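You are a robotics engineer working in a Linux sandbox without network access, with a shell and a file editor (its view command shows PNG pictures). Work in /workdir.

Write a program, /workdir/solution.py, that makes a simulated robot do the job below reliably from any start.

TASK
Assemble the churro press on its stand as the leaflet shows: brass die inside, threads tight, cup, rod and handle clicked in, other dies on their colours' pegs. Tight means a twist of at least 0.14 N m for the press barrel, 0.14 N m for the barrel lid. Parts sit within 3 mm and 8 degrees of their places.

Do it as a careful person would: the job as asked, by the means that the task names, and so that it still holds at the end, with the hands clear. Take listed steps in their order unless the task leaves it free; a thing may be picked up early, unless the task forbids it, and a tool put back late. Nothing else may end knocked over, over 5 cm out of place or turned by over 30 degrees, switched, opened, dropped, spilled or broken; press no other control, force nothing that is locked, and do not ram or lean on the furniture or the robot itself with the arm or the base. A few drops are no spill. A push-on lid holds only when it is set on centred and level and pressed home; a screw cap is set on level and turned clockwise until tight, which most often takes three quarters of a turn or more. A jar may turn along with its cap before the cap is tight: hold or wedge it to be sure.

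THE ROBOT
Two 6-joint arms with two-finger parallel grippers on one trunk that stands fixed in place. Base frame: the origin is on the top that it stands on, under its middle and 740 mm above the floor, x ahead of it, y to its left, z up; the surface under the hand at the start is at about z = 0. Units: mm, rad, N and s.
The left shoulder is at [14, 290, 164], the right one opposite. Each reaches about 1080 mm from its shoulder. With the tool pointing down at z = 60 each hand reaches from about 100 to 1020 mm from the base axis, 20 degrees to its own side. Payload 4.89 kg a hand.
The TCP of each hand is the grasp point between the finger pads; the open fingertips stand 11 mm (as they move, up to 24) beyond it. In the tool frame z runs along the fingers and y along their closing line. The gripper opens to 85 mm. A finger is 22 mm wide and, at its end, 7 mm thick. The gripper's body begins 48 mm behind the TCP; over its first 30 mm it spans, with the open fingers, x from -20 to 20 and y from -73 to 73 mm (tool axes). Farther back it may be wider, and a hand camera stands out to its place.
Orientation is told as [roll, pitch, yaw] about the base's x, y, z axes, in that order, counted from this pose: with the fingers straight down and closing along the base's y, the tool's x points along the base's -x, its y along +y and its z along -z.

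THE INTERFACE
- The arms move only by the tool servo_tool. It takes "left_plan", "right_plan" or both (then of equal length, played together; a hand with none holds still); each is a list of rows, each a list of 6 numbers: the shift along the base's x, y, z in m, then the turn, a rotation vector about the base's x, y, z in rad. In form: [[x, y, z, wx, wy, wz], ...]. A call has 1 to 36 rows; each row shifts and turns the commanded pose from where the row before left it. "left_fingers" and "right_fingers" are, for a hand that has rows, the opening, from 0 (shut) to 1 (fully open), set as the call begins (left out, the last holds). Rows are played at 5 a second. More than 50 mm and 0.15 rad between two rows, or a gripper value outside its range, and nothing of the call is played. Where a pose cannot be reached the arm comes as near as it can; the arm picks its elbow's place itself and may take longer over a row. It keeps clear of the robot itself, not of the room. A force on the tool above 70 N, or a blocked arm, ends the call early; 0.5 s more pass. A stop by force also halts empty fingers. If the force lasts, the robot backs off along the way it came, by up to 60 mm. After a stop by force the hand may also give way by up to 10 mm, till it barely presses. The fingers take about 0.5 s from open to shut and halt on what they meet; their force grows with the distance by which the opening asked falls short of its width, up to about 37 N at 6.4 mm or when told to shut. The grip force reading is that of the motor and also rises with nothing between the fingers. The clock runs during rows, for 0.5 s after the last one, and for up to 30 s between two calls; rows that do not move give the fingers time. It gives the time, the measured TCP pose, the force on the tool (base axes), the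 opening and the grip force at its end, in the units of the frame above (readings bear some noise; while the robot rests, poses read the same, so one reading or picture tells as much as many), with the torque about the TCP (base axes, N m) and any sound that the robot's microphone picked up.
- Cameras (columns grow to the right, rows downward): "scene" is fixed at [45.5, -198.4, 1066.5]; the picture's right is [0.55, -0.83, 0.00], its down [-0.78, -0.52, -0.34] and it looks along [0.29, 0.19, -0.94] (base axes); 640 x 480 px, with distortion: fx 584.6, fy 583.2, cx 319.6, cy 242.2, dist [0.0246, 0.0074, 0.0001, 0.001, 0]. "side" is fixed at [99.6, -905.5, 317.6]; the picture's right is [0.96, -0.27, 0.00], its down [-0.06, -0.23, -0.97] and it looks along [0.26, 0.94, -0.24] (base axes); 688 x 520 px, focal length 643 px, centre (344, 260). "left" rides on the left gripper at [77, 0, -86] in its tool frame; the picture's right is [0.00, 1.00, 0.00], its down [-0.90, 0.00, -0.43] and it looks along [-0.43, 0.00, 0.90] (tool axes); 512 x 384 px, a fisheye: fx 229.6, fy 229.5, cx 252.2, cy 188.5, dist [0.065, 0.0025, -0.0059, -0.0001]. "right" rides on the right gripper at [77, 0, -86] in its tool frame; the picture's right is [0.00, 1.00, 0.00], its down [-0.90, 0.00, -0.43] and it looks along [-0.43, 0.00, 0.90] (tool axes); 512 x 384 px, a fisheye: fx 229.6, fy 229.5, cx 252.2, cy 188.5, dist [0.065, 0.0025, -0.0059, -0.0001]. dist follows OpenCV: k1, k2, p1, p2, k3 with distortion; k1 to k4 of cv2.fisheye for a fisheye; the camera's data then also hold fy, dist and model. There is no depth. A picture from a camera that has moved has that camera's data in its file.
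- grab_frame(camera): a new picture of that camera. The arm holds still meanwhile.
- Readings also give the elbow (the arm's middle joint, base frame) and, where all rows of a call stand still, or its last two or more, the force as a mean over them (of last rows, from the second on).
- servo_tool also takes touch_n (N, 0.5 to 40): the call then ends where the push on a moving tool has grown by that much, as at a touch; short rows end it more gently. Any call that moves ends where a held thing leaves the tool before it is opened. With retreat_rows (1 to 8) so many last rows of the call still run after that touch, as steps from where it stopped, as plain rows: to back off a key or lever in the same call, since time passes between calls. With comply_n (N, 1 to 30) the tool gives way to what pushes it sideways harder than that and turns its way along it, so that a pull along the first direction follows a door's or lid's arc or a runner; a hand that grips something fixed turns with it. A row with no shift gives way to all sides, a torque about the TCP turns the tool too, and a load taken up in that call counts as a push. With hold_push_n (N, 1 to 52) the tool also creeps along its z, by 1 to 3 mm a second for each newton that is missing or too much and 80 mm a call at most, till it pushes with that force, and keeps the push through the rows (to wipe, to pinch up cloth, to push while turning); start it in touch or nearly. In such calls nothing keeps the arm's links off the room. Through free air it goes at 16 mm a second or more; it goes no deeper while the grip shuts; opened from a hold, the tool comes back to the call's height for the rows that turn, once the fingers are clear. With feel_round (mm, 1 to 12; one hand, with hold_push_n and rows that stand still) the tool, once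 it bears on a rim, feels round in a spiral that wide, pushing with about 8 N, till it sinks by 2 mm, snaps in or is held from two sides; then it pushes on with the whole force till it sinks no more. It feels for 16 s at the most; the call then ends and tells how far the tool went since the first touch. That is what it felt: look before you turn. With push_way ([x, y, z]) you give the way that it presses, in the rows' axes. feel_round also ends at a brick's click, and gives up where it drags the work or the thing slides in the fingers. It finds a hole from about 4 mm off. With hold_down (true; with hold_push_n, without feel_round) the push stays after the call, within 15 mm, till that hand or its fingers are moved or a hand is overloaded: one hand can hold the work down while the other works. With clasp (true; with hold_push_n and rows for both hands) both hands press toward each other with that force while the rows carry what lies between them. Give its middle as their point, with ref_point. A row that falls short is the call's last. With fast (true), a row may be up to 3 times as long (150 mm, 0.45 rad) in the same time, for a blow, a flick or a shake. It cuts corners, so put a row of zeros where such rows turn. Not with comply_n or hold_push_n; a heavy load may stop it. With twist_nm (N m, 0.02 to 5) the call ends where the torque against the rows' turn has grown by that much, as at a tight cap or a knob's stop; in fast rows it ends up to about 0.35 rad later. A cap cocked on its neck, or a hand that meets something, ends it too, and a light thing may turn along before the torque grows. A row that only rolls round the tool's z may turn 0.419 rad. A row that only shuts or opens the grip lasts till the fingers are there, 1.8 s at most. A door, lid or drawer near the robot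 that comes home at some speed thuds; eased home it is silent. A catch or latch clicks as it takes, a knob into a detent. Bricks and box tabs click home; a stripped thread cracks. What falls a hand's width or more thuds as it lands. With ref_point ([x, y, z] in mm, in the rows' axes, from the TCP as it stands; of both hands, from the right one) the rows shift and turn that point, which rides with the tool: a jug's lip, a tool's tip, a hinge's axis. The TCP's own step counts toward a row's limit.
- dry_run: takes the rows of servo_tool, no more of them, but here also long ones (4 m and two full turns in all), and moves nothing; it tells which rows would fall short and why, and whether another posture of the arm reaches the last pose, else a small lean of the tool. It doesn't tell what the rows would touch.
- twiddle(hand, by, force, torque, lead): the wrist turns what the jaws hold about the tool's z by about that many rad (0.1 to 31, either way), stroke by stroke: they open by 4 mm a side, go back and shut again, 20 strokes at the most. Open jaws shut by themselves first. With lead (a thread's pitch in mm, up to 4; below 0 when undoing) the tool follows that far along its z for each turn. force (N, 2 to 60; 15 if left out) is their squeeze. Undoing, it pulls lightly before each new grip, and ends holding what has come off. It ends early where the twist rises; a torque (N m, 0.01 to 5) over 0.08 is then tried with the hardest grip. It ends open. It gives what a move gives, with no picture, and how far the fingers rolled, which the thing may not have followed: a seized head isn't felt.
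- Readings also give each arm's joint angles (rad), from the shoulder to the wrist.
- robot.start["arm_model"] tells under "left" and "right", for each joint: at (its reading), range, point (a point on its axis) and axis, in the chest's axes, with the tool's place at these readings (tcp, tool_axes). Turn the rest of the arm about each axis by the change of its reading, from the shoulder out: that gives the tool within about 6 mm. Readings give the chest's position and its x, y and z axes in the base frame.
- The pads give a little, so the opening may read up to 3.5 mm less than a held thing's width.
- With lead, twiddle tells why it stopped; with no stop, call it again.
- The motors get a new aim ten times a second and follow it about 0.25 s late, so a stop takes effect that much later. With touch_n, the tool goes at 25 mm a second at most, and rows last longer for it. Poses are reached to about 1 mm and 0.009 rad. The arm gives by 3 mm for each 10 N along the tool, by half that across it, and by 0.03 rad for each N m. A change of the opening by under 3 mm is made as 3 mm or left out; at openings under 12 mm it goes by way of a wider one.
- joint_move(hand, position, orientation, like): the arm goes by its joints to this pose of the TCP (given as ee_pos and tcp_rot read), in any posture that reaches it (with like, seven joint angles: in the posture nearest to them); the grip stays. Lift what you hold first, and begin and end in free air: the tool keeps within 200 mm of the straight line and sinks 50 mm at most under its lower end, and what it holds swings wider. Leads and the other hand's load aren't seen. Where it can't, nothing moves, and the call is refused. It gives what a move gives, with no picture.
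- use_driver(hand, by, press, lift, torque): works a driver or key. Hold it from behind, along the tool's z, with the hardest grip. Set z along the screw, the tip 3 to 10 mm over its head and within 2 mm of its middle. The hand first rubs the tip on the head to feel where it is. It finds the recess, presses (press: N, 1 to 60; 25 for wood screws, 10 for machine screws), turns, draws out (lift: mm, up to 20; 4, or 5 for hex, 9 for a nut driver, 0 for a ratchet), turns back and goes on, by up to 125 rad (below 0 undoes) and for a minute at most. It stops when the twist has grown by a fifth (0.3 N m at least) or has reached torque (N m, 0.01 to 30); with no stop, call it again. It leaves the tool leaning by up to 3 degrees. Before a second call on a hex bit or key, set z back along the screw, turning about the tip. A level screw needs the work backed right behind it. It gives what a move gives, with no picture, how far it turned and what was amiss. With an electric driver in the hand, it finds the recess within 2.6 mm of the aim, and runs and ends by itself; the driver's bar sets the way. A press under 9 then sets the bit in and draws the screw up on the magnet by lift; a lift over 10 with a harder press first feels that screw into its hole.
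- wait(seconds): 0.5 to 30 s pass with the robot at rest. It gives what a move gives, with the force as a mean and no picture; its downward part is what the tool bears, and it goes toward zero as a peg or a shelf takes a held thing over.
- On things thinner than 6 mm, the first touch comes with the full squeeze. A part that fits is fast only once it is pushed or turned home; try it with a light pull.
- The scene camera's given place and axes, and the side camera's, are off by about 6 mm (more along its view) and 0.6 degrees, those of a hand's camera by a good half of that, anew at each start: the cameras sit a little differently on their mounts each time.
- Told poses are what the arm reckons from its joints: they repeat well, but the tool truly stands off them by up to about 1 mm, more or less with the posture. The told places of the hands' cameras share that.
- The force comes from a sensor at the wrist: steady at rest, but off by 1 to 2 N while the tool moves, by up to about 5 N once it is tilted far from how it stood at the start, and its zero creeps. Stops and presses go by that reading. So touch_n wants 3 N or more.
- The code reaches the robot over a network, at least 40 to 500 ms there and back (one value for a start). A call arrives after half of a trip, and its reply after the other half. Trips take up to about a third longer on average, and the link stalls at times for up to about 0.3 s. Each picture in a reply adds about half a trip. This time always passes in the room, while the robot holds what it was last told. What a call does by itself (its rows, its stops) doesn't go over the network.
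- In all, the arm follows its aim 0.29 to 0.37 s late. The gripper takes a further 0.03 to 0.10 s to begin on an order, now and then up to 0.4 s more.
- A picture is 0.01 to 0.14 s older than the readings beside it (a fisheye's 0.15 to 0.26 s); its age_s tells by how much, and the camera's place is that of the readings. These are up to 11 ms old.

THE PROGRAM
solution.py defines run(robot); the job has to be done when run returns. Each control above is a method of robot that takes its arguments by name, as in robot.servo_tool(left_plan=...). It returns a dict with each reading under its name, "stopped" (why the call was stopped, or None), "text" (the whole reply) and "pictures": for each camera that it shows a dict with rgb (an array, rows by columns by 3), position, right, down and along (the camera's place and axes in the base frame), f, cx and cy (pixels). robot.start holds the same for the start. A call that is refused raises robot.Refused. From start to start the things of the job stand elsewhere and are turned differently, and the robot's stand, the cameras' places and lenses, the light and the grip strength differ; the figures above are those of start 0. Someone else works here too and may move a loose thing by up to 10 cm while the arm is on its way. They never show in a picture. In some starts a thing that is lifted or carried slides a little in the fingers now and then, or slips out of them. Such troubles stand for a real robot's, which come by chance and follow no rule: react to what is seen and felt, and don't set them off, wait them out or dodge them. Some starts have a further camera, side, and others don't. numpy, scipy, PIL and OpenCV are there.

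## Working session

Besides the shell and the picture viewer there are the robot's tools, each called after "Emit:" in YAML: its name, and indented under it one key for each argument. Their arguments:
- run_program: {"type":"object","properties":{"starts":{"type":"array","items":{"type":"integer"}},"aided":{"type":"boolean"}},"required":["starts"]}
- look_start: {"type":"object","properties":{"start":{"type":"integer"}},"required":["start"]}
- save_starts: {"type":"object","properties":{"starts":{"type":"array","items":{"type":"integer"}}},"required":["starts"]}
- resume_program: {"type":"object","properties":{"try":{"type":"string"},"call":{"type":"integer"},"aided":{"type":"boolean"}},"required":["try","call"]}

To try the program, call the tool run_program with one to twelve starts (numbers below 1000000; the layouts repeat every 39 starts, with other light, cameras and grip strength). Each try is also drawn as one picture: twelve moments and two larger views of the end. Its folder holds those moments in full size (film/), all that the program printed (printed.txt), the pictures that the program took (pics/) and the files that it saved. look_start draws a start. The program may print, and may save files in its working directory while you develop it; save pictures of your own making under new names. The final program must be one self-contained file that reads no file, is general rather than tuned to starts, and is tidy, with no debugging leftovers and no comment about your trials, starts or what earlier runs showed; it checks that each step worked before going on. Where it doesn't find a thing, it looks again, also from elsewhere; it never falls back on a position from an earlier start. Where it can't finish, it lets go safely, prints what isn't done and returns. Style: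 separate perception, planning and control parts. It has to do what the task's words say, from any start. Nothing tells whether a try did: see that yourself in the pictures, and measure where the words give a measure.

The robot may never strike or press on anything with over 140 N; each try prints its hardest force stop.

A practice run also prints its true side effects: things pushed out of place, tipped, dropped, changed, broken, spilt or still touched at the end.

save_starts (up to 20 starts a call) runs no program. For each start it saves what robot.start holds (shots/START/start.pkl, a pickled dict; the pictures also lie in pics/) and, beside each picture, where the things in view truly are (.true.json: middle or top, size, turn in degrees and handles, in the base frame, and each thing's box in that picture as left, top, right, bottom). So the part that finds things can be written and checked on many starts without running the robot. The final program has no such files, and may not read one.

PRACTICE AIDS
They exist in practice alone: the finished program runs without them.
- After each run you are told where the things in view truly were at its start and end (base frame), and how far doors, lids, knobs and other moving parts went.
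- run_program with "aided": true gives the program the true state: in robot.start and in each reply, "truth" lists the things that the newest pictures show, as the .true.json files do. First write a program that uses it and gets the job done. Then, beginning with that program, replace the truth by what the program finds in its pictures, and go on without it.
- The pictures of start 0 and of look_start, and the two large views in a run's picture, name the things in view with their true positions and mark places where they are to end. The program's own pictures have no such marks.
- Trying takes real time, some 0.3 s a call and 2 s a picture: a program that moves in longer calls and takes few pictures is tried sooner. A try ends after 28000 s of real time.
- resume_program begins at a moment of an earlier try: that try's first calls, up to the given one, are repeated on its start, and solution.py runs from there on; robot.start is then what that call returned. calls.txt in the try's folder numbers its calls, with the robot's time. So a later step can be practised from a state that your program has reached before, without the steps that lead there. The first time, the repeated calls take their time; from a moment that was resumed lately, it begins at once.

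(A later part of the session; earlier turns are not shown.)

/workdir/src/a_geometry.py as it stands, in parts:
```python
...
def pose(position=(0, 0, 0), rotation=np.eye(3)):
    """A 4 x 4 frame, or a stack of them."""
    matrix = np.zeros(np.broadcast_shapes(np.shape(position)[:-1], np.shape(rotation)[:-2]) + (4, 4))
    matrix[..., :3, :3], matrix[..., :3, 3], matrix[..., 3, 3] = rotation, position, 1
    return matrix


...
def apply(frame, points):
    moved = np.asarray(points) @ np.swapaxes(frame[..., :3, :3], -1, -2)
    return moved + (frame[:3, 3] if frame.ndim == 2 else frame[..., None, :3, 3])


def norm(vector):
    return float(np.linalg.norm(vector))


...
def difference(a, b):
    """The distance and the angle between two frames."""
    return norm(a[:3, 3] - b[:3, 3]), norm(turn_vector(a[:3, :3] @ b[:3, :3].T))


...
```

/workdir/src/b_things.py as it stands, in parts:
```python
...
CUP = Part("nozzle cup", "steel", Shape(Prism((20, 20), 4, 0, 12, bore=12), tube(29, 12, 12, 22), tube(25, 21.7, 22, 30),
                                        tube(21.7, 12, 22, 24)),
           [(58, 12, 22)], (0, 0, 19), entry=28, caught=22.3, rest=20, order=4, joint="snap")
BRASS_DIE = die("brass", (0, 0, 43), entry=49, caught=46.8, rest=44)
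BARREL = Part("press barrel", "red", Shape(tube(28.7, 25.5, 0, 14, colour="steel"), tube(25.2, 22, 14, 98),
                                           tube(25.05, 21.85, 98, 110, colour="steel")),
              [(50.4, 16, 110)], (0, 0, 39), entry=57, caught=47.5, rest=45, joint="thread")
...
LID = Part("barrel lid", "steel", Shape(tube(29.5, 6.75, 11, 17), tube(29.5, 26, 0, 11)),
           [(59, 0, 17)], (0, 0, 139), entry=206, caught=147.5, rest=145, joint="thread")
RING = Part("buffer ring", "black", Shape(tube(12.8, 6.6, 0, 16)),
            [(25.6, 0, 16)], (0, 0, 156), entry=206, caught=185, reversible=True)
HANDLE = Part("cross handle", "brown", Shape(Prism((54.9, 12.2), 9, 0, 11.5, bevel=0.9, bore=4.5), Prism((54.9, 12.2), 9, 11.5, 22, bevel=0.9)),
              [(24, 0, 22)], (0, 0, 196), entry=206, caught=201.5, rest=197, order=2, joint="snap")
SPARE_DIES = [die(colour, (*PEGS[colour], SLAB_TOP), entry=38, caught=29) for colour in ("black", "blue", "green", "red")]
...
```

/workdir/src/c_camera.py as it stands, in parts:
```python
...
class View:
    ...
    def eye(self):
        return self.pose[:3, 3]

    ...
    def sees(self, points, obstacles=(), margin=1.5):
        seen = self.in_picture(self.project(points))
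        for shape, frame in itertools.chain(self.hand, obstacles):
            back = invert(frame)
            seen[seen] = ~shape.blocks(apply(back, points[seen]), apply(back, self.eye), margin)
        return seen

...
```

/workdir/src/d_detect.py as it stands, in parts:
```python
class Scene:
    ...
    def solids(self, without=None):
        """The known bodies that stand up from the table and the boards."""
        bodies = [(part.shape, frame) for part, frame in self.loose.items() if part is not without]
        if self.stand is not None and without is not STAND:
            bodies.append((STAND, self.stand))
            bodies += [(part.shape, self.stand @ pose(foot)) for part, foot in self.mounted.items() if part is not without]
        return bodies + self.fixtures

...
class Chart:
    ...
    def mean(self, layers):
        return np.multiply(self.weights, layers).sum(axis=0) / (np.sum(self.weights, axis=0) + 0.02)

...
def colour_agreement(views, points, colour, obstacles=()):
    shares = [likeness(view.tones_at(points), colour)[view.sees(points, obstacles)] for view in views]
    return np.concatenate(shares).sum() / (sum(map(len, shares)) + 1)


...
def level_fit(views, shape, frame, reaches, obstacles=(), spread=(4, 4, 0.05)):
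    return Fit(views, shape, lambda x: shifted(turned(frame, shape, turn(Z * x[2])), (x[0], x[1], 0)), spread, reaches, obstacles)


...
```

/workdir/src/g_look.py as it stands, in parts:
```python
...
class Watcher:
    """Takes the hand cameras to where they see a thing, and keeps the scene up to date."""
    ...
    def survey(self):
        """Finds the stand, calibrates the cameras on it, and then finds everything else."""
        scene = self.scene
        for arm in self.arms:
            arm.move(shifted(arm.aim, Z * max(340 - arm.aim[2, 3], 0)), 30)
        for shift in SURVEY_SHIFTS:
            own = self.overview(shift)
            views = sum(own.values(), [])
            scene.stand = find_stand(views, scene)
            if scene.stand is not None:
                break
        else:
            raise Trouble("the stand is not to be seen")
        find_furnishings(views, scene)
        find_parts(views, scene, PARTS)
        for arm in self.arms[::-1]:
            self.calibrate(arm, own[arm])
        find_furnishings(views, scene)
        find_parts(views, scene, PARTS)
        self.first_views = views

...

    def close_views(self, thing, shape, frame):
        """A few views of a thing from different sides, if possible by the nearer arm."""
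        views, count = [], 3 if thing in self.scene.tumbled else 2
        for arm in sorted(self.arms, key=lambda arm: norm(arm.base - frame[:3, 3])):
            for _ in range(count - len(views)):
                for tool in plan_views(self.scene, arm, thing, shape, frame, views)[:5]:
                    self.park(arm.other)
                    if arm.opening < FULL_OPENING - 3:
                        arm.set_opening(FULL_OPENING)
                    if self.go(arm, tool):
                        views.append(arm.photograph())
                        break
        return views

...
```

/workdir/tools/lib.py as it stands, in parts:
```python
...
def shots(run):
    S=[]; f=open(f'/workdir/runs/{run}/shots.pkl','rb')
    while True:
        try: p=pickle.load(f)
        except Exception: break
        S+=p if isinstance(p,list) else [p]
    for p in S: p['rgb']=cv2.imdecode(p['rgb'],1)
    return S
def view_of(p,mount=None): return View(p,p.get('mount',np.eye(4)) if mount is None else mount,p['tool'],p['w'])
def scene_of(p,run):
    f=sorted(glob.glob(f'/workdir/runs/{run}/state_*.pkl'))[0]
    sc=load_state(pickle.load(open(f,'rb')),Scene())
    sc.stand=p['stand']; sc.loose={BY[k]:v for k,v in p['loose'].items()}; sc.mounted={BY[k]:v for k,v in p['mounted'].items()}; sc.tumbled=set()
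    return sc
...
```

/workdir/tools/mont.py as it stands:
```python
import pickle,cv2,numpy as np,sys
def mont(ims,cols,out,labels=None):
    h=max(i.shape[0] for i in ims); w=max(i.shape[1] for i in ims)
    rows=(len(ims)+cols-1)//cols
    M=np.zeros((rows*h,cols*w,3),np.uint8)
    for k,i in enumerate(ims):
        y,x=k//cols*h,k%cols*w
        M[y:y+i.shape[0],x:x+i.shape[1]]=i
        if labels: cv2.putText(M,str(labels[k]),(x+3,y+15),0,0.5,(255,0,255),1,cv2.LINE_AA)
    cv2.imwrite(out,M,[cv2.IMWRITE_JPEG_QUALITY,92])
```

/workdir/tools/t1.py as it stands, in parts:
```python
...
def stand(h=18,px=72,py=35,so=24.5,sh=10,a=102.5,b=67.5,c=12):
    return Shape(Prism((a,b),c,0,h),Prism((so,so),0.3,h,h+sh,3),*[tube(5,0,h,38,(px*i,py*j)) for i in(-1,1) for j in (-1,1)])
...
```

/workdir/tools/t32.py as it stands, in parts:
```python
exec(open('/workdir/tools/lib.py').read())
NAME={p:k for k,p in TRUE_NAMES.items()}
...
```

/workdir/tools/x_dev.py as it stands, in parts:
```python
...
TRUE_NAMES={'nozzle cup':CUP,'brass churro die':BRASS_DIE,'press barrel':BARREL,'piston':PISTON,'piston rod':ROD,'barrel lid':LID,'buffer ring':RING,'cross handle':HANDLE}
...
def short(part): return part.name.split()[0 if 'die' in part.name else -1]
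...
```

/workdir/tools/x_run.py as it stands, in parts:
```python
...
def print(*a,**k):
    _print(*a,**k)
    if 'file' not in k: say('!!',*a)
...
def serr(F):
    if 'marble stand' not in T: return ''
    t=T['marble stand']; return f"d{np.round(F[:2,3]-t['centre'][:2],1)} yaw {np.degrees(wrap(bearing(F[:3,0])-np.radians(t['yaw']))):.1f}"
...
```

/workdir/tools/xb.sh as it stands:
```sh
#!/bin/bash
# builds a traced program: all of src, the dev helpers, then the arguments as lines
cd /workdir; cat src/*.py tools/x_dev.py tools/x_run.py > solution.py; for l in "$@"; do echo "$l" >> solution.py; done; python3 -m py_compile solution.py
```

```bash
cd /workdir; cat tools/lib.py; ls runs | tr '\n' ' '; du -sh runs; df -h . | tail -1
```

```text
import sys,glob,pickle,os
sys.path.insert(0,'/workdir/tools')
for _f in sorted(glob.glob('/workdir/src/*.py')):
    exec(compile(open(_f).read(),_f,'exec'))
from mont import mont
np.set_printoptions(precision=2,suppress=True,linewidth=200)
def overlay(view,items,zoom=3,pad=12,obstacles=()):
    P=[visible_edges(view,s,f,obstacles,spacing=3)[1] for s,f in items]
    allp=np.vstack(P)
    if not len(allp): return np.zeros((50,50,3),np.uint8)
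    lo=np.maximum(allp.min(0)-pad,0).astype(int); hi=(allp.max(0)+pad).astype(int)
    im=view.rgb[lo[1]:hi[1],lo[0]:hi[0],::-1].astype(np.uint8)
    if zoom>20: zoom=zoom/max(im.shape[:2])
    im=cv2.resize(im,None,fx=zoom,fy=zoom,interpolation=cv2.INTER_CUBIC)
    for k,p in enumerate(P):
        for q in p:
            c=((q-lo+.5)*zoom-.5)*16
            cv2.circle(im,(int(c[0]),int(c[1])),14,[(255,0,255),(0,255,0),(255,255,0)][k%3],-1,cv2.LINE_AA,4)
    return im
def exact_score(views,shape,frame,obst=()):
    tot=0;n=0
    for v in views:
        pts,px,nr=visible_edges(v,shape,frame,obst,spacing=1.5)
        if not len(px): continue
        a=nr[:,::-1]*[1,-1]
        g=sum(v.sample(px+0.6*nr+k*a)-v.sample(px-0.6*nr+k*a) for k in(-1,0,1))/3
        s=np.linalg.norm(g,axis=1); tot+=np.sqrt(s).sum(); n+=len(s)
    return tot/max(n,1)
def fit_dims(views,make,dims,frame,free,spread=(1,1,1,.02,.02,1e-4),rounds=3,span=2.0,obst=()):
    for it in range(rounds):
        f0=frame
        f=Fit(views,make(**dims),lambda x: f0@pose(x[:3],turn(x[3:])),spread,[4,2,1.5] if it==0 else [1.5,1.5],obst); frame=f.pose
        for k in free:
            c=dims[k]+np.linspace(-1,1,17)*span/(it+1)
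            s=[exact_score(views,make(**{**dims,k:v}),frame,obst) for v in c]
            dims[k]=round(float(c[int(np.argmax(ndimage.gaussian_filter1d(s,1,mode='nearest')))]),2)
    print(dims,frame[:3,3],'support',round(f.support,2))
    return make(**dims),frame
exec(open('/workdir/tools/x_dev.py').read())
def shots(run):
    S=[]; f=open(f'/workdir/runs/{run}/shots.pkl','rb')
    while True:
        try: p=pickle.load(f)
        except Exception: break
        S+=p if isinstance(p,list) else [p]
    for p in S: p['rgb']=cv2.imdecode(p['rgb'],1)
    return S
def view_of(p,mount=None): return View(p,p.get('mount',np.eye(4)) if mount is None else mount,p['tool'],p['w'])
def scene_of(p,run):
    f=sorted(glob.glob(f'/workdir/runs/{run}/state_*.pkl'))[0]
    sc=load_state(pickle.load(open(f,'rb')),Scene())
    sc.stand=p['stand']; sc.loose={BY[k]:v for k,v in p['loose'].items()}; sc.mounted={BY[k]:v for k,v in p['mounted'].items()}; sc.tumbled=set()
    return sc
def crop(v,pt,mm,size=300):
    c=v.project(np.array([pt]))[0]; r=mm*v.focal[0]/norm(v.eye-pt)
    M=np.array([[size/2/r,0,size/2-c[0]*size/2/r],[0,size/2/r,size/2-c[1]*size/2/r]])
    return cv2.warpAffine(v.rgb[...,::-1].astype(np.uint8),M,(size,size),flags=cv2.INTER_CUBIC),M
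def dots(im,M,px,col=(255,0,255)):
    for q in px@M[:,:2].T+M[:,2]: cv2.circle(im,(int(q[0]*16),int(q[1]*16)),12,col,-1,cv2.LINE_AA,4)
    return im
003_start0 004_start0 005_start2 006_start0 007_start0 008_start0 009_start0 010_start0 011_start0 012_start0 013_start0 014_start0 015_start0 016_start0 017_start1 017_start3 017_start4 017_start6 018_start0 018_start1 018_start4 019_start0 019_start1 019_start3 019_start4 020_start0 021_start4 022_start10 022_start16 022_start2 022_start25 022_start3 022_start5 022_start6 022_start7 022_start8 022_start9 023_start25 024_start11 024_start12 024_start13 024_start14 024_start15 024_start17 025_start11 025_start12 025_start13 025_start14 025_start15 025_start17 025_start18 025_start19 025_start20 025_start21 026_start22 026_start23 026_start24 026_start26 027_start27 027_start28 027_start5 027_start9 028_start10 028_start18 028_start25 4.4G	runs
/dev/vda        252G  5.9G   76G   8% /
```

```bash
cd /workdir; cat > tools/t40.py <<'EOF'
exec(open('/workdir/tools/lib.py').read())
# is_seated on empty and on filled seats
NAME={p:k for k,p in TRUE_NAMES.items()}
res={}
for run in sys.argv[1:]:
    run=os.path.basename(run); S=shots(run)
    for p in S:
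        if p['stand'] is None or p['tag'] not in('press','screw','set_on','close_views','calibrate') or 'marble stand' not in p['truth']: continue
        sc=scene_of(p,run); v=view_of(p); w=Watcher([],sc)
        for part,prev in [(BRASS_DIE,CUP),(RING,LID)]+[(d,None) for d in SPARE_DIES]:
            if prev and prev not in sc.mounted: continue
            if part is BRASS_DIE and BARREL in sc.mounted: continue
            if part is RING and HANDLE in sc.mounted: continue
            if prev is None and (p['part']!=part.name or p['tag']=='close_views' and norm(v.eye[:2]-sc.stand[:2,3])>200): continue
            t=p['truth'].get(NAME[part])
            if t is None: continue
            there=norm(np.subtract(t['centre'],apply(sc.stand,part.seat+part.shape.middle)))<4
            was=sc.mounted.get(part); sc.mounted[part]=part.seat
            frame=sc.stand@pose(part.seat); ob=sc.solids(without=part)
            if v.sees(apply(frame,part.core),ob).mean()>0.1 and norm(v.eye-frame[:3,3])<300:
                fit=level_fit([v],part.shape,frame,(4,2.5,1.5),ob,spread=(1.5,1.5,1e-4))
                col=colour_agreement([v],apply(fit.pose,part.core),part.colour,ob)
                res.setdefault((short(part),there),[]).append((round(fit.support,2),round(col,2),round(difference(fit.pose,frame)[0],1)))
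            if was is None: del sc.mounted[part]
for k,v in sorted(res.items()):
    v=np.array(v); s=v[:,0]+0.3*np.minimum(v[:,1],.5)
    print(k,len(v),'score',np.percentile(s,[0,10,50,90,100]),'col',np.percentile(v[:,1],[0,10,50,90,100]),'pass',np.mean((s>.55)&(v[:,2]<4)).round(2))
EOF
time python3 tools/t40.py runs/025* runs/022*
```

```text
('black', True) 20 score [0.81 0.84 0.94 0.99 1.01] col [0.06 0.15 0.92 0.93 0.94] pass 1.0
('blue', True) 20 score [0.81 1.02 1.07 1.1  1.12] col [0.   0.92 0.92 0.93 0.94] pass 1.0
('brass', False) 19 score [0.26 0.29 0.32 0.43 0.45] col [0. 0. 0. 0. 0.] pass 0.0
('brass', True) 19 score [0.57 0.62 0.83 0.86 0.91] col [0.   0.05 0.89 0.94 0.94] pass 1.0
('green', False) 7 score [0.04 0.06 0.15 0.26 0.27] col [0.   0.   0.   0.04 0.09] pass 0.0
('green', True) 19 score [0.92 0.96 1.   1.04 1.05] col [0.56 0.92 0.93 0.93 0.94] pass 1.0
('red', False) 4 score [0.03 0.03 0.08 0.16 0.17] col [0. 0. 0. 0. 0.] pass 0.0
('red', True) 19 score [0.86 1.01 1.07 1.1  1.12] col [0.64 0.92 0.93 0.93 0.94] pass 1.0
('ring', False) 17 score [0.   0.08 0.12 0.3  0.4 ] col [0. 0. 0. 0. 0.] pass 0.0
('ring', True) 20 score [0.85 0.87 1.02 1.06 1.09] col [0.91 0.91 0.92 0.92 0.92] pass 1.0
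real	0m26.551s
user	0m25.116s
sys	0m1.356s
```

```bash
cd /workdir; tools/xb.sh; ls -la solution.py
```

```text
-rw-r--r-- 1 agent agent 119492 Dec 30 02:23 solution.py
```

Emit:
run_program:
  starts: [61,62,63,64,65,66,67,44,48,49,57,40]
  aided: true

```text
start 61: the program ran to its end; ended at 1122 s after 628 calls; force stops 0; side effects: none; picture: runs/029_start61/film.png
truly, at the start (base frame, mm): marble stand middle [269.0, -3.0, 19.0], turned 9.0 degrees; red churro die middle [84.0, 233.0, 7.0], turned -101.0 degrees; green churro die middle [467.0, 231.0, 14.0], turned 145.0 degrees; blue churro die middle [302.0, 421.0, 15.0], turned -164.0 degrees; black churro die middle [330.0, 352.0, 15.0], turned -157.0 degrees; brass churro die middle [314.0, 222.0, 12.0], turned 4.0 degrees; piston middle [534.0, -412.0, 18.0], turned -76.0 degrees; buffer ring middle [399.0, -406.0, 16.0], turned 61.0 degrees; nozzle cup middle [470.0, 372.0, 23.0], turned -89.0 degrees; press barrel middle [445.0, -283.0, 35.0], turned 161.0 degrees; piston rod middle [470.0, -390.0, 76.0], turned -90.0 degrees; barrel lid middle [376.0, -287.0, 17.0], turned 96.0 degrees; cross handle middle [158.0, -217.0, 11.0], turned -50.0 degrees; churro press leaflet middle [651.0, -52.0, 133.0], turned -95.0 degrees; churro press board middle [375.0, -315.0, 10.0], turned -90.0 degrees
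truly, at the end (base frame, mm): marble stand middle [269.0, -3.0, 19.0], turned 9.0 degrees; red churro die middle [193.0, 19.0, 26.0], turned 133.0 degrees; green churro die middle [204.0, -47.0, 26.0], turned -74.0 degrees; blue churro die middle [335.0, 41.0, 26.0], turned -34.0 degrees; black churro die middle [345.0, -25.0, 26.0], turned -163.0 degrees; brass churro die middle [269.0, -3.0, 50.0], turned -18.0 degrees; piston middle [268.0, -3.0, 70.0], turned 2.0 degrees; buffer ring middle [269.0, -2.0, 164.0], turned 130.0 degrees; nozzle cup middle [269.0, -3.0, 34.0], turned -173.0 degrees; press barrel middle [269.0, -3.0, 94.0], turned -26.0 degrees; piston rod middle [268.0, -3.0, 139.0], turned -21.0 degrees; barrel lid middle [269.0, -3.0, 148.0], turned 149.0 degrees; cross handle middle [268.0, -3.0, 207.0], turned 9.0 degrees; churro press board middle [371.0, 351.0, 4.0], turned -89.0 degrees; churro press board middle [375.0, -315.0, 10.0], turned -90.0 degrees; yellow t-shirt middle [668.0, 436.0, 36.0], its own corners (two of the hem, then the upper outer ends) [[589.0, 431.0, 5.0], [661.0, 440.0, 5.0], [718.0, 338.0, 5.0], [613.0, 512.0, 5.0]], the middle of its top edge [752.0, 415.0, 9.0], 20% lying open
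nozzle cup: the left arm was stopped: stopped in row 3 (left hand): the held thing left the tool; the commanded pose is now the measured one
piston: the fingers did not close on it
The churro press is assembled.

start 62: the program ran to its end; ended at 1355 s after 663 calls; force stops 0; side effects: none; picture: runs/029_start62/film.png
truly, at the start (base frame, mm): marble stand middle [410.0, -71.0, 19.0], turned 90.0 degrees; red churro die middle [267.0, 131.0, 15.0], turned 45.0 degrees; green churro die middle [414.0, 165.0, 15.0], turned -80.0 degrees; blue churro die middle [268.0, 298.0, 15.0], turned -140.0 degrees; black churro die middle [348.0, 242.0, 15.0], turned -89.0 degrees; brass churro die middle [494.0, 118.0, 13.0], turned -132.0 degrees; piston middle [408.0, -344.0, 21.0], turned -12.0 degrees; buffer ring middle [355.0, -346.0, 16.0], turned 119.0 degrees; nozzle cup middle [448.0, 253.0, 23.0], turned -89.0 degrees; press barrel middle [516.0, -361.0, 32.0], turned -39.0 degrees; piston rod middle [417.0, -509.0, 76.0], turned -102.0 degrees; barrel lid middle [341.0, -545.0, 15.0], turned -19.0 degrees; cross handle middle [257.0, -336.0, 19.0], turned -107.0 degrees; churro press leaflet middle [670.0, -80.0, 133.0], turned -90.0 degrees; yellow t-shirt middle [666.0, 347.0, 36.0], its own corners (two of the hem, then the upper outer ends) [[587.0, 338.0, 5.0], [659.0, 351.0, 5.0], [720.0, 251.0, 5.0], [607.0, 420.0, 5.0]], the middle of its top edge [751.0, 329.0, 9.0], 20% lying open; churro press board middle [348.0, 232.0, 4.0], turned -89.0 degrees
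truly, at the end (base frame, mm): marble stand middle [410.0, -71.0, 19.0], turned 90.0 degrees; red churro die middle [375.0, -143.0, 26.0], turned 156.0 degrees; green churro die middle [444.0, -144.0, 26.0], turned -139.0 degrees; blue churro die middle [377.0, 1.0, 26.0], turned 101.0 degrees; black churro die middle [444.0, 0.0, 26.0], turned 106.0 degrees; brass churro die middle [411.0, -71.0, 50.0], turned -150.0 degrees; piston middle [411.0, -71.0, 70.0], turned 11.0 degrees; buffer ring middle [410.0, -71.0, 164.0], turned 163.0 degrees; nozzle cup middle [410.0, -71.0, 34.0], turned 178.0 degrees; press barrel middle [410.0, -71.0, 94.0], turned -32.0 degrees; piston rod middle [411.0, -71.0, 139.0], turned -31.0 degrees; barrel lid middle [410.0, -71.0, 148.0], turned 70.0 degrees; cross handle middle [411.0, -71.0, 207.0], turned -90.0 degrees; churro press board middle [340.0, -416.0, 10.0], turned -102.0 degrees; yellow t-shirt middle [666.0, 347.0, 36.0], its own corners (two of the hem, then the upper outer ends) [[587.0, 338.0, 5.0], [659.0, 351.0, 5.0], [720.0, 251.0, 5.0], [607.0, 420.0, 5.0]], the middle of its top edge [751.0, 329.0, 9.0], 20% lying open; washing basin middle [663.0, 337.0, 30.0], turned -87.0 degrees
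nozzle cup: it has moved
piston: the right arm was stopped: stopped in row 7 (right hand): the held thing left the tool; the commanded pose is now the measured one
The churro press is assembled.

start 63: the program ran to its end; ended at 1198 s after 680 calls; force stops 0; side effects: none; picture: runs/029_start63/film.png
truly, at the start (base frame, mm): marble stand middle [380.0, 5.0, 19.0], turned -154.0 degrees; red churro die middle [253.0, 328.0, 15.0], turned 1.0 degrees; green churro die middle [343.0, 224.0, 15.0], turned 68.0 degrees; blue churro die middle [332.0, 346.0, 15.0], turned 80.0 degrees; black churro die middle [338.0, 420.0, 15.0], turned 89.0 degrees; brass churro die middle [473.0, 240.0, 15.0], turned -123.0 degrees; piston middle [421.0, -427.0, 18.0], turned -70.0 degrees; buffer ring middle [353.0, -348.0, 16.0], turned 141.0 degrees; nozzle cup middle [475.0, 355.0, 23.0], turned -90.0 degrees; press barrel middle [475.0, -196.0, 34.0], turned 12.0 degrees; piston rod middle [479.0, -375.0, 76.0], turned -92.0 degrees; barrel lid middle [384.0, -232.0, 17.0], turned -92.0 degrees; cross handle middle [266.0, -206.0, 19.0], turned 115.0 degrees; churro press leaflet middle [675.0, 30.0, 133.0], turned -88.0 degrees; churro press board middle [387.0, -297.0, 10.0], turned -92.0 degrees; churro press board middle [375.0, 335.0, 4.0], turned -90.0 degrees
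truly, at the end (base frame, mm): marble stand middle [380.0, 5.0, 19.0], turned -154.0 degrees; red churro die middle [460.0, 7.0, 26.0], turned -34.0 degrees; green churro die middle [429.0, 68.0, 26.0], turned 50.0 degrees; blue churro die middle [331.0, -57.0, 26.0], turned -148.0 degrees; black churro die middle [300.0, 5.0, 26.0], turned 130.0 degrees; brass churro die middle [380.0, 5.0, 50.0], turned -158.0 degrees; piston middle [379.0, 6.0, 70.0], turned 5.0 degrees; buffer ring middle [379.0, 5.0, 164.0], turned -162.0 degrees; nozzle cup middle [379.0, 5.0, 34.0], turned -154.0 degrees; press barrel middle [379.0, 5.0, 94.0], turned -99.0 degrees; piston rod middle [379.0, 6.0, 139.0], turned -34.0 degrees; barrel lid middle [379.0, 5.0, 148.0], turned -66.0 degrees; cross handle middle [379.0, 6.0, 207.0], turned 27.0 degrees; churro press board middle [375.0, 335.0, 4.0], turned -90.0 degrees; churro press board middle [387.0, -297.0, 10.0], turned -92.0 degrees; yellow t-shirt middle [670.0, 425.0, 36.0], its own corners (two of the hem, then the upper outer ends) [[591.0, 422.0, 5.0], [663.0, 430.0, 5.0], [716.0, 325.0, 5.0], [617.0, 503.0, 5.0]], the middle of its top edge [753.0, 401.0, 9.0], 20% lying open
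press barrel: the right arm was stopped: stopped in row 3 (right hand): the held thing left the tool; the commanded pose is now the measured one
The churro press is assembled.

start 64: the program ran to its end; ended at 1266 s after 631 calls; force stops 0; side effects: none; picture: runs/029_start64/film.png
truly, at the start (base frame, mm): marble stand middle [241.0, -105.0, 19.0], turned 33.0 degrees; red churro die middle [141.0, 183.0, 7.0], turned 46.0 degrees; green churro die middle [305.0, 197.0, 15.0], turned 56.0 degrees; blue churro die middle [282.0, 363.0, 15.0], turned -147.0 degrees; black churro die middle [325.0, 295.0, 15.0], turned -90.0 degrees; brass churro die middle [419.0, 180.0, 15.0], turned 82.0 degrees; piston middle [297.0, -458.0, 21.0], turned -69.0 degrees; buffer ring middle [360.0, -367.0, 16.0], turned -110.0 degrees; nozzle cup middle [425.0, 305.0, 23.0], turned -90.0 degrees; press barrel middle [462.0, -351.0, 34.0], turned -99.0 degrees; piston rod middle [425.0, -438.0, 76.0], turned -90.0 degrees; barrel lid middle [430.0, -247.0, 17.0], turned 63.0 degrees; cross handle middle [230.0, -362.0, 19.0], turned -90.0 degrees; churro press leaflet middle [601.0, -31.0, 133.0], turned -86.0 degrees; churro press board middle [325.0, 285.0, 4.0], turned -90.0 degrees
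truly, at the end (base frame, mm): marble stand middle [242.0, -105.0, 19.0], turned 33.0 degrees; red churro die middle [163.0, -115.0, 26.0], turned -102.0 degrees; green churro die middle [200.0, -172.0, 26.0], turned 89.0 degrees; blue churro die middle [284.0, -37.0, 26.0], turned 5.0 degrees; black churro die middle [320.0, -95.0, 26.0], turned 48.0 degrees; brass churro die middle [242.0, -105.0, 50.0], turned 39.0 degrees; piston middle [242.0, -105.0, 70.0], turned 24.0 degrees; buffer ring middle [242.0, -105.0, 164.0], turned -62.0 degrees; nozzle cup middle [242.0, -105.0, 34.0], turned -149.0 degrees; press barrel middle [242.0, -105.0, 94.0], turned 116.0 degrees; piston rod middle [242.0, -105.0, 139.0], turned -28.0 degrees; barrel lid middle [242.0, -105.0, 148.0], turned 95.0 degrees; cross handle middle [242.0, -105.0, 207.0], turned -147.0 degrees; yellow t-shirt middle [608.0, 385.0, 36.0], its own corners (two of the hem, then the upper outer ends) [[529.0, 380.0, 5.0], [601.0, 389.0, 5.0], [657.0, 286.0, 5.0], [553.0, 461.0, 5.0]], the middle of its top edge [692.0, 363.0, 9.0], 20% lying open; churro press board middle [330.0, -362.0, 10.0], turned -90.0 degrees; washing basin middle [605.0, 375.0, 30.0], turned -90.0 degrees
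The churro press is assembled.

start 65: the program ran to its end; ended at 1234 s after 610 calls; force stops 0; side effects: none; picture: runs/029_start65/film.png
truly, at the start (base frame, mm): marble stand middle [343.0, -72.0, 19.0], turned -97.0 degrees; red churro die middle [293.0, 190.0, 15.0], turned -173.0 degrees; green churro die middle [359.0, 153.0, 15.0], turned 127.0 degrees; blue churro die middle [330.0, 319.0, 15.0], turned 176.0 degrees; black churro die middle [297.0, 255.0, 15.0], turned -150.0 degrees; brass churro die middle [466.0, 156.0, 15.0], turned -86.0 degrees; piston middle [372.0, -538.0, 18.0], turned -122.0 degrees; buffer ring middle [493.0, -435.0, 16.0], turned 43.0 degrees; nozzle cup middle [479.0, 257.0, 23.0], turned -90.0 degrees; press barrel middle [522.0, -551.0, 27.0], turned -80.0 degrees; piston rod middle [448.0, -481.0, 76.0], turned -88.0 degrees; barrel lid middle [349.0, -397.0, 17.0], turned 27.0 degrees; cross handle middle [223.0, -299.0, 19.0], turned -11.0 degrees; churro press leaflet middle [635.0, -121.0, 133.0], turned -90.0 degrees; churro press board middle [350.0, -410.0, 10.0], turned -88.0 degrees; churro press board middle [380.0, 236.0, 4.0], turned -90.0 degrees
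truly, at the end (base frame, mm): marble stand middle [343.0, -72.0, 19.0], turned -97.0 degrees; red churro die middle [386.0, -6.0, 26.0], turned 165.0 degrees; green churro die middle [318.0, 3.0, 26.0], turned 105.0 degrees; blue churro die middle [368.0, -148.0, 26.0], turned 109.0 degrees; black churro die middle [301.0, -140.0, 26.0], turned 176.0 degrees; brass churro die middle [344.0, -73.0, 50.0], turned -128.0 degrees; piston middle [344.0, -73.0, 70.0], turned -45.0 degrees; buffer ring middle [343.0, -72.0, 164.0], turned 96.0 degrees; nozzle cup middle [343.0, -72.0, 34.0], turned -99.0 degrees; press barrel middle [343.0, -72.0, 94.0], turned -148.0 degrees; piston rod middle [344.0, -73.0, 139.0], turned -23.0 degrees; barrel lid middle [343.0, -72.0, 148.0], turned 79.0 degrees; cross handle middle [344.0, -73.0, 207.0], turned 83.0 degrees; churro press board middle [350.0, -410.0, 10.0], turned -88.0 degrees; yellow t-shirt middle [673.0, 318.0, 36.0], its own corners (two of the hem, then the upper outer ends) [[594.0, 312.0, 5.0], [666.0, 322.0, 5.0], [723.0, 220.0, 5.0], [617.0, 394.0, 5.0]], the middle of its top edge [757.0, 297.0, 9.0], 20% lying open; churro press board middle [380.0, 236.0, 4.0], turned -90.0 degrees
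The churro press is assembled.

start 66: the program ran to its end; ended at 1185 s after 696 calls; force stops 0; side effects: none; picture: runs/029_start66/film.png
truly, at the start (base frame, mm): marble stand middle [287.0, 88.0, 19.0], turned 164.0 degrees; red churro die middle [176.0, 304.0, 15.0], turned -134.0 degrees; green churro die middle [265.0, 277.0, 15.0], turned 147.0 degrees; blue churro die middle [222.0, 380.0, 15.0], turned 78.0 degrees; black churro die middle [272.0, 479.0, 15.0], turned 63.0 degrees; brass churro die middle [381.0, 259.0, 13.0], turned 160.0 degrees; piston middle [347.0, -361.0, 21.0], turned -33.0 degrees; buffer ring middle [332.0, -293.0, 16.0], turned 11.0 degrees; nozzle cup middle [408.0, 401.0, 23.0], turned -92.0 degrees; press barrel middle [434.0, -210.0, 35.0], turned 86.0 degrees; piston rod middle [401.0, -358.0, 76.0], turned -94.0 degrees; barrel lid middle [472.0, -303.0, 14.0], turned -78.0 degrees; cross handle middle [205.0, -166.0, 19.0], turned -120.0 degrees; churro press leaflet middle [615.0, 33.0, 133.0], turned -85.0 degrees; yellow t-shirt middle [618.0, 502.0, 36.0], its own corners (two of the hem, then the upper outer ends) [[539.0, 497.0, 5.0], [610.0, 506.0, 5.0], [667.0, 403.0, 5.0], [563.0, 579.0, 5.0]], the middle of its top edge [701.0, 480.0, 9.0], 21% lying open; washing basin middle [614.0, 493.0, 30.0], turned -90.0 degrees
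truly, at the end (base frame, mm): marble stand middle [287.0, 87.0, 19.0], turned 163.0 degrees; red churro die middle [346.0, 35.0, 26.0], turned -166.0 degrees; green churro die middle [365.0, 100.0, 26.0], turned 153.0 degrees; blue churro die middle [208.0, 75.0, 26.0], turned -13.0 degrees; black churro die middle [227.0, 141.0, 26.0], turned -118.0 degrees; brass churro die middle [287.0, 88.0, 50.0], turned 141.0 degrees; piston middle [287.0, 88.0, 70.0], turned 20.0 degrees; buffer ring middle [287.0, 87.0, 164.0], turned 74.0 degrees; nozzle cup middle [287.0, 87.0, 34.0], turned -109.0 degrees; press barrel middle [287.0, 87.0, 94.0], turned -98.0 degrees; piston rod middle [287.0, 88.0, 139.0], turned -32.0 degrees; barrel lid middle [287.0, 87.0, 148.0], turned -21.0 degrees; cross handle middle [287.0, 88.0, 207.0], turned -16.0 degrees; yellow t-shirt middle [618.0, 502.0, 36.0], its own corners (two of the hem, then the upper outer ends) [[539.0, 497.0, 5.0], [610.0, 506.0, 5.0], [667.0, 403.0, 5.0], [563.0, 579.0, 5.0]], the middle of its top edge [701.0, 480.0, 9.0], 21% lying open; washing basin middle [614.0, 493.0, 30.0], turned -90.0 degrees; churro press board middle [308.0, 385.0, 4.0], turned -92.0 degrees
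green die: the left arm was stopped: stopped in row 3 (left hand): the held thing left the tool; the commanded pose is now the measured one
The churro press is assembled.

start 67: the program ran to its end; ended at 1090 s after 602 calls; force stops 0; side effects: none; picture: runs/029_start67/film.png
truly, at the start (base frame, mm): marble stand middle [291.0, -48.0, 19.0], turned 126.0 degrees; red churro die middle [223.0, 259.0, 15.0], turned 77.0 degrees; green churro die middle [323.0, 270.0, 15.0], turned 71.0 degrees; blue churro die middle [277.0, 412.0, 15.0], turned -60.0 degrees; black churro die middle [355.0, 344.0, 15.0], turned -87.0 degrees; brass churro die middle [448.0, 233.0, 15.0], turned 147.0 degrees; piston middle [378.0, -444.0, 18.0], turned -7.0 degrees; buffer ring middle [489.0, -189.0, 13.0], turned -179.0 degrees; nozzle cup middle [454.0, 360.0, 23.0], turned -87.0 degrees; press barrel middle [465.0, -250.0, 63.0], turned -90.0 degrees; piston rod middle [470.0, -390.0, 76.0], turned -90.0 degrees; barrel lid middle [370.0, -250.0, 17.0], turned -90.0 degrees; cross handle middle [288.0, -360.0, 19.0], turned -127.0 degrees; churro press leaflet middle [653.0, -44.0, 133.0], turned -87.0 degrees; churro press board middle [375.0, -315.0, 10.0], turned -90.0 degrees
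truly, at the end (base frame, mm): marble stand middle [291.0, -48.0, 19.0], turned 126.0 degrees; red churro die middle [306.0, -126.0, 26.0], turned 31.0 degrees; green churro die middle [360.0, -87.0, 26.0], turned 31.0 degrees; blue churro die middle [222.0, -9.0, 26.0], turned 95.0 degrees; black churro die middle [276.0, 30.0, 26.0], turned 129.0 degrees; brass churro die middle [291.0, -48.0, 50.0], turned 107.0 degrees; piston middle [291.0, -49.0, 70.0], turned 70.0 degrees; buffer ring middle [291.0, -49.0, 164.0], turned -159.0 degrees; nozzle cup middle [291.0, -49.0, 34.0], turned -145.0 degrees; press barrel middle [291.0, -49.0, 94.0], turned -54.0 degrees; piston rod middle [291.0, -49.0, 139.0], turned -46.0 degrees; barrel lid middle [291.0, -49.0, 148.0], turned -54.0 degrees; cross handle middle [291.0, -49.0, 207.0], turned -54.0 degrees; churro press board middle [355.0, 334.0, 4.0], turned -87.0 degrees; churro press board middle [375.0, -315.0, 10.0], turned -90.0 degrees; yellow t-shirt middle [658.0, 435.0, 36.0], its own corners (two of the hem, then the upper outer ends) [[579.0, 430.0, 5.0], [651.0, 439.0, 5.0], [707.0, 336.0, 5.0], [603.0, 511.0, 5.0]], the middle of its top edge [742.0, 413.0, 9.0], 20% lying open
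The churro press is assembled.

start 44: the program ran to its end; ended at 1087 s after 607 calls; force stops 0; side effects: none; picture: runs/029_start44/film.png
truly, at the start (base frame, mm): marble stand middle [314.0, -82.0, 19.0], turned 111.0 degrees; red churro die middle [149.0, 132.0, 7.0], turned -115.0 degrees; green churro die middle [360.0, 129.0, 15.0], turned -180.0 degrees; blue churro die middle [318.0, 289.0, 15.0], turned -179.0 degrees; black churro die middle [375.0, 245.0, 15.0], turned -90.0 degrees; brass churro die middle [436.0, 148.0, 15.0], turned 17.0 degrees; piston middle [455.0, -427.0, 21.0], turned 155.0 degrees; buffer ring middle [417.0, -528.0, 16.0], turned 65.0 degrees; nozzle cup middle [475.0, 255.0, 23.0], turned -90.0 degrees; press barrel middle [513.0, -328.0, 33.0], turned 145.0 degrees; piston rod middle [473.0, -488.0, 76.0], turned -89.0 degrees; barrel lid middle [358.0, -299.0, 17.0], turned -48.0 degrees; cross handle middle [281.0, -442.0, 19.0], turned -100.0 degrees; churro press leaflet middle [678.0, -56.0, 133.0], turned -88.0 degrees; churro press board middle [377.0, -415.0, 10.0], turned -89.0 degrees; churro press board middle [375.0, 235.0, 4.0], turned -90.0 degrees
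truly, at the end (base frame, mm): marble stand middle [313.0, -82.0, 19.0], turned 110.0 degrees; red churro die middle [306.0, -161.0, 26.0], turned 131.0 degrees; green churro die middle [370.0, -137.0, 26.0], turned 170.0 degrees; blue churro die middle [257.0, -26.0, 26.0], turned -129.0 degrees; black churro die middle [320.0, -3.0, 26.0], turned 96.0 degrees; brass churro die middle [314.0, -82.0, 50.0], turned -22.0 degrees; piston middle [313.0, -82.0, 70.0], turned -158.0 degrees; buffer ring middle [313.0, -81.0, 164.0], turned 131.0 degrees; nozzle cup middle [314.0, -82.0, 34.0], turned -161.0 degrees; press barrel middle [314.0, -82.0, 94.0], turned 136.0 degrees; piston rod middle [313.0, -82.0, 139.0], turned -28.0 degrees; barrel lid middle [314.0, -82.0, 148.0], turned -13.0 degrees; cross handle middle [313.0, -82.0, 207.0], turned -70.0 degrees; churro press board middle [377.0, -415.0, 10.0], turned -89.0 degrees; yellow t-shirt middle [658.0, 335.0, 36.0], its own corners (two of the hem, then the upper outer ends) [[579.0, 330.0, 5.0], [651.0, 339.0, 5.0], [707.0, 236.0, 5.0], [603.0, 411.0, 5.0]], the middle of its top edge [742.0, 313.0, 9.0], 20% lying open; washing basin middle [655.0, 325.0, 30.0], turned -90.0 degrees
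The churro press is assembled.

start 48: the program ran to its end; ended at 1159 s after 636 calls; force stops 0; side effects: none; picture: runs/029_start48/film.png
truly, at the start (base frame, mm): marble stand middle [315.0, 42.0, 19.0], turned 176.0 degrees; red churro die middle [223.0, 255.0, 15.0], turned -40.0 degrees; green churro die middle [322.0, 273.0, 15.0], turned -120.0 degrees; blue churro die middle [262.0, 391.0, 15.0], turned 78.0 degrees; black churro die middle [357.0, 353.0, 15.0], turned -90.0 degrees; brass churro die middle [514.0, 223.0, 11.0], turned 11.0 degrees; piston middle [483.0, -217.0, 21.0], turned 31.0 degrees; buffer ring middle [530.0, -269.0, 16.0], turned -142.0 degrees; nozzle cup middle [457.0, 363.0, 23.0], turned -90.0 degrees; press barrel middle [442.0, -444.0, 33.0], turned -139.0 degrees; piston rod middle [502.0, -390.0, 76.0], turned -80.0 degrees; barrel lid middle [389.0, -218.0, 17.0], turned -177.0 degrees; cross handle middle [313.0, -292.0, 19.0], turned 103.0 degrees; churro press leaflet middle [672.0, 7.0, 133.0], turned -91.0 degrees; churro press board middle [396.0, -332.0, 10.0], turned -80.0 degrees; yellow t-shirt middle [673.0, 420.0, 36.0], its own corners (two of the hem, then the upper outer ends) [[594.0, 415.0, 5.0], [666.0, 424.0, 5.0], [723.0, 322.0, 5.0], [618.0, 497.0, 5.0]], the middle of its top edge [757.0, 398.0, 9.0], 21% lying open
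truly, at the end (base frame, mm): marble stand middle [315.0, 42.0, 19.0], turned 176.0 degrees; red churro die middle [385.0, 2.0, 26.0], turned -55.0 degrees; green churro die middle [388.0, 70.0, 26.0], turned -154.0 degrees; blue churro die middle [241.0, 12.0, 26.0], turned 2.0 degrees; black churro die middle [245.0, 80.0, 26.0], turned 162.0 degrees; brass churro die middle [315.0, 42.0, 50.0], turned -21.0 degrees; piston middle [315.0, 42.0, 70.0], turned 73.0 degrees; buffer ring middle [315.0, 42.0, 164.0], turned -92.0 degrees; nozzle cup middle [315.0, 42.0, 34.0], turned 174.0 degrees; press barrel middle [315.0, 42.0, 94.0], turned -63.0 degrees; piston rod middle [315.0, 42.0, 139.0], turned -17.0 degrees; barrel lid middle [315.0, 42.0, 148.0], turned -136.0 degrees; cross handle middle [315.0, 42.0, 207.0], turned 176.0 degrees; churro press board middle [396.0, -332.0, 10.0], turned -80.0 degrees; churro press board middle [357.0, 343.0, 4.0], turned -90.0 degrees; yellow t-shirt middle [673.0, 420.0, 36.0], its own corners (two of the hem, then the upper outer ends) [[594.0, 415.0, 5.0], [666.0, 424.0, 5.0], [723.0, 322.0, 5.0], [618.0, 497.0, 5.0]], the middle of its top edge [757.0, 398.0, 9.0], 21% lying open
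cross handle: the fingers did not close on it
The churro press is assembled.

start 49: the program ran to its end; ended at 1190 s after 640 calls; force stops 0; side effects: none; picture: runs/029_start49/film.png
truly, at the start (base frame, mm): marble stand middle [264.0, -1.0, 19.0], turned -134.0 degrees; red churro die middle [182.0, 238.0, 15.0], turned 52.0 degrees; green churro die middle [328.0, 229.0, 15.0], turned -45.0 degrees; blue churro die middle [212.0, 427.0, 15.0], turned -156.0 degrees; black churro die middle [291.0, 310.0, 15.0], turned -166.0 degrees; brass churro die middle [425.0, 265.0, 15.0], turned -90.0 degrees; piston middle [476.0, -335.0, 20.0], turned -109.0 degrees; buffer ring middle [319.0, -316.0, 16.0], turned 108.0 degrees; nozzle cup middle [425.0, 355.0, 23.0], turned -90.0 degrees; press barrel middle [433.0, -214.0, 33.0], turned -135.0 degrees; piston rod middle [420.0, -390.0, 76.0], turned -90.0 degrees; barrel lid middle [305.0, -228.0, 17.0], turned 153.0 degrees; cross handle middle [151.0, -245.0, 16.0], turned -178.0 degrees; churro press leaflet middle [635.0, -79.0, 133.0], turned -90.0 degrees; yellow t-shirt middle [608.0, 435.0, 36.0], its own corners (two of the hem, then the upper outer ends) [[529.0, 429.0, 5.0], [601.0, 439.0, 5.0], [657.0, 336.0, 5.0], [553.0, 511.0, 5.0]], the middle of its top edge [692.0, 412.0, 9.0], 20% lying open; washing basin middle [605.0, 425.0, 30.0], turned -90.0 degrees
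truly, at the end (base frame, mm): marble stand middle [264.0, -2.0, 19.0], turned -134.0 degrees; red churro die middle [338.0, 27.0, 26.0], turned 173.0 degrees; green churro die middle [289.0, 74.0, 26.0], turned -148.0 degrees; blue churro die middle [239.0, -77.0, 26.0], turned 100.0 degrees; black churro die middle [190.0, -31.0, 26.0], turned 151.0 degrees; brass churro die middle [265.0, -2.0, 50.0], turned -149.0 degrees; piston middle [264.0, -2.0, 70.0], turned -55.0 degrees; buffer ring middle [264.0, -2.0, 164.0], turned 171.0 degrees; nozzle cup middle [264.0, -2.0, 34.0], turned -136.0 degrees; press barrel middle [264.0, -2.0, 94.0], turned 0.0 degrees; piston rod middle [264.0, -2.0, 139.0], turned -29.0 degrees; barrel lid middle [264.0, -2.0, 148.0], turned -175.0 degrees; cross handle middle [264.0, -2.0, 207.0], turned 46.0 degrees; yellow t-shirt middle [608.0, 435.0, 36.0], its own corners (two of the hem, then the upper outer ends) [[529.0, 429.0, 5.0], [601.0, 439.0, 5.0], [657.0, 336.0, 5.0], [553.0, 511.0, 5.0]], the middle of its top edge [692.0, 412.0, 9.0], 20% lying open; washing basin middle [605.0, 425.0, 30.0], turned -90.0 degrees; churro press board middle [325.0, 335.0, 4.0], turned -90.0 degrees
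brass die: the fingers did not close on it
The churro press is assembled.

start 57: the program ran to its end; ended at 1030 s after 601 calls; force stops 0; side effects: none; picture: runs/029_start57/film.png
truly, at the start (base frame, mm): marble stand middle [337.0, 148.0, 19.0], turned 7.0 degrees; red churro die middle [201.0, 325.0, 7.0], turned -17.0 degrees; green churro die middle [349.0, 547.0, 15.0], turned -100.0 degrees; blue churro die middle [311.0, 476.0, 15.0], turned -140.0 degrees; black churro die middle [380.0, 456.0, 15.0], turned -90.0 degrees; brass churro die middle [465.0, 373.0, 15.0], turned -100.0 degrees; piston middle [391.0, -341.0, 21.0], turned 76.0 degrees; buffer ring middle [350.0, -252.0, 16.0], turned -138.0 degrees; nozzle cup middle [481.0, 465.0, 23.0], turned -90.0 degrees; press barrel middle [488.0, -85.0, 27.0], turned 171.0 degrees; piston rod middle [466.0, -302.0, 76.0], turned -90.0 degrees; barrel lid middle [342.0, -114.0, 17.0], turned -157.0 degrees; cross handle middle [227.0, -147.0, 19.0], turned -163.0 degrees; churro press leaflet middle [677.0, 126.0, 133.0], turned -91.0 degrees; churro press board middle [371.0, -227.0, 10.0], turned -90.0 degrees; yellow t-shirt middle [661.0, 536.0, 36.0], its own corners (two of the hem, then the upper outer ends) [[582.0, 531.0, 5.0], [653.0, 540.0, 5.0], [710.0, 437.0, 5.0], [606.0, 613.0, 5.0]], the middle of its top edge [744.0, 514.0, 9.0], 20% lying open
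truly, at the end (base frame, mm): marble stand middle [337.0, 148.0, 19.0], turned 7.0 degrees; red churro die middle [261.0, 173.0, 26.0], turned -145.0 degrees; green churro die middle [269.0, 106.0, 26.0], turned 178.0 degrees; blue churro die middle [403.0, 191.0, 26.0], turned -13.0 degrees; black churro die middle [412.0, 123.0, 26.0], turned -143.0 degrees; brass churro die middle [337.0, 148.0, 50.0], turned -141.0 degrees; piston middle [337.0, 148.0, 70.0], turned 140.0 degrees; buffer ring middle [336.0, 148.0, 164.0], turned -86.0 degrees; nozzle cup middle [336.0, 148.0, 34.0], turned -174.0 degrees; press barrel middle [336.0, 148.0, 94.0], turned -23.0 degrees; piston rod middle [337.0, 148.0, 139.0], turned -38.0 degrees; barrel lid middle [336.0, 148.0, 148.0], turned -137.0 degrees; cross handle middle [337.0, 148.0, 207.0], turned -173.0 degrees; churro press board middle [380.0, 446.0, 4.0], turned -90.0 degrees; yellow t-shirt middle [661.0, 536.0, 36.0], its own corners (two of the hem, then the upper outer ends) [[582.0, 531.0, 5.0], [653.0, 540.0, 5.0], [710.0, 437.0, 5.0], [606.0, 613.0, 5.0]], the middle of its top edge [744.0, 514.0, 9.0], 20% lying open; washing basin middle [657.0, 526.0, 30.0], turned -90.0 degrees
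The churro press is assembled.

start 40: the program ran to its end; ended at 1214 s after 607 calls; force stops 0; side effects: none; picture: runs/029_start40/film.png
truly, at the start (base frame, mm): marble stand middle [323.0, -27.0, 19.0], turned 31.0 degrees; red churro die middle [191.0, 228.0, 7.0], turned -140.0 degrees; green churro die middle [379.0, 250.0, 15.0], turned -74.0 degrees; blue churro die middle [270.0, 348.0, 15.0], turned -95.0 degrees; black churro die middle [286.0, 408.0, 15.0], turned -73.0 degrees; brass churro die middle [462.0, 249.0, 15.0], turned -95.0 degrees; piston middle [398.0, -411.0, 21.0], turned -72.0 degrees; buffer ring middle [517.0, -407.0, 14.0], turned -172.0 degrees; nozzle cup middle [470.0, 339.0, 23.0], turned -95.0 degrees; press barrel middle [356.0, -325.0, 35.0], turned 98.0 degrees; piston rod middle [462.0, -398.0, 76.0], turned -94.0 degrees; barrel lid middle [392.0, -194.0, 15.0], turned -28.0 degrees; cross handle middle [291.0, -292.0, 19.0], turned -104.0 degrees; churro press leaflet middle [657.0, -7.0, 133.0], turned -89.0 degrees; churro press board middle [373.0, -316.0, 10.0], turned -94.0 degrees; churro press board middle [369.0, 329.0, 4.0], turned -95.0 degrees
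truly, at the end (base frame, mm): marble stand middle [323.0, -27.0, 19.0], turned 31.0 degrees; red churro die middle [243.0, -35.0, 26.0], turned -34.0 degrees; green churro die middle [279.0, -93.0, 26.0], turned -118.0 degrees; blue churro die middle [367.0, 39.0, 26.0], turned 56.0 degrees; black churro die middle [402.0, -19.0, 26.0], turned -7.0 degrees; brass churro die middle [323.0, -27.0, 50.0], turned -141.0 degrees; buffer ring middle [323.0, -27.0, 164.0], turned -128.0 degrees; nozzle cup middle [323.0, -27.0, 34.0], turned -150.0 degrees; press barrel middle [323.0, -27.0, 94.0], turned -105.0 degrees; piston rod middle [322.0, -28.0, 139.0], turned -43.0 degrees; barrel lid middle [323.0, -27.0, 148.0], turned -13.0 degrees; cross handle middle [322.0, -28.0, 207.0], turned 32.0 degrees; churro press board middle [369.0, 329.0, 4.0], turned -95.0 degrees; churro press board middle [373.0, -316.0, 10.0], turned -94.0 degrees; yellow t-shirt middle [668.0, 450.0, 36.0], its own corners (two of the hem, then the upper outer ends) [[589.0, 448.0, 5.0], [661.0, 455.0, 5.0], [714.0, 350.0, 5.0], [615.0, 528.0, 5.0]], the middle of its top edge [751.0, 425.0, 9.0], 20% lying open; washing basin middle [664.0, 441.0, 30.0], turned -92.0 degrees
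The churro press is assembled.
```

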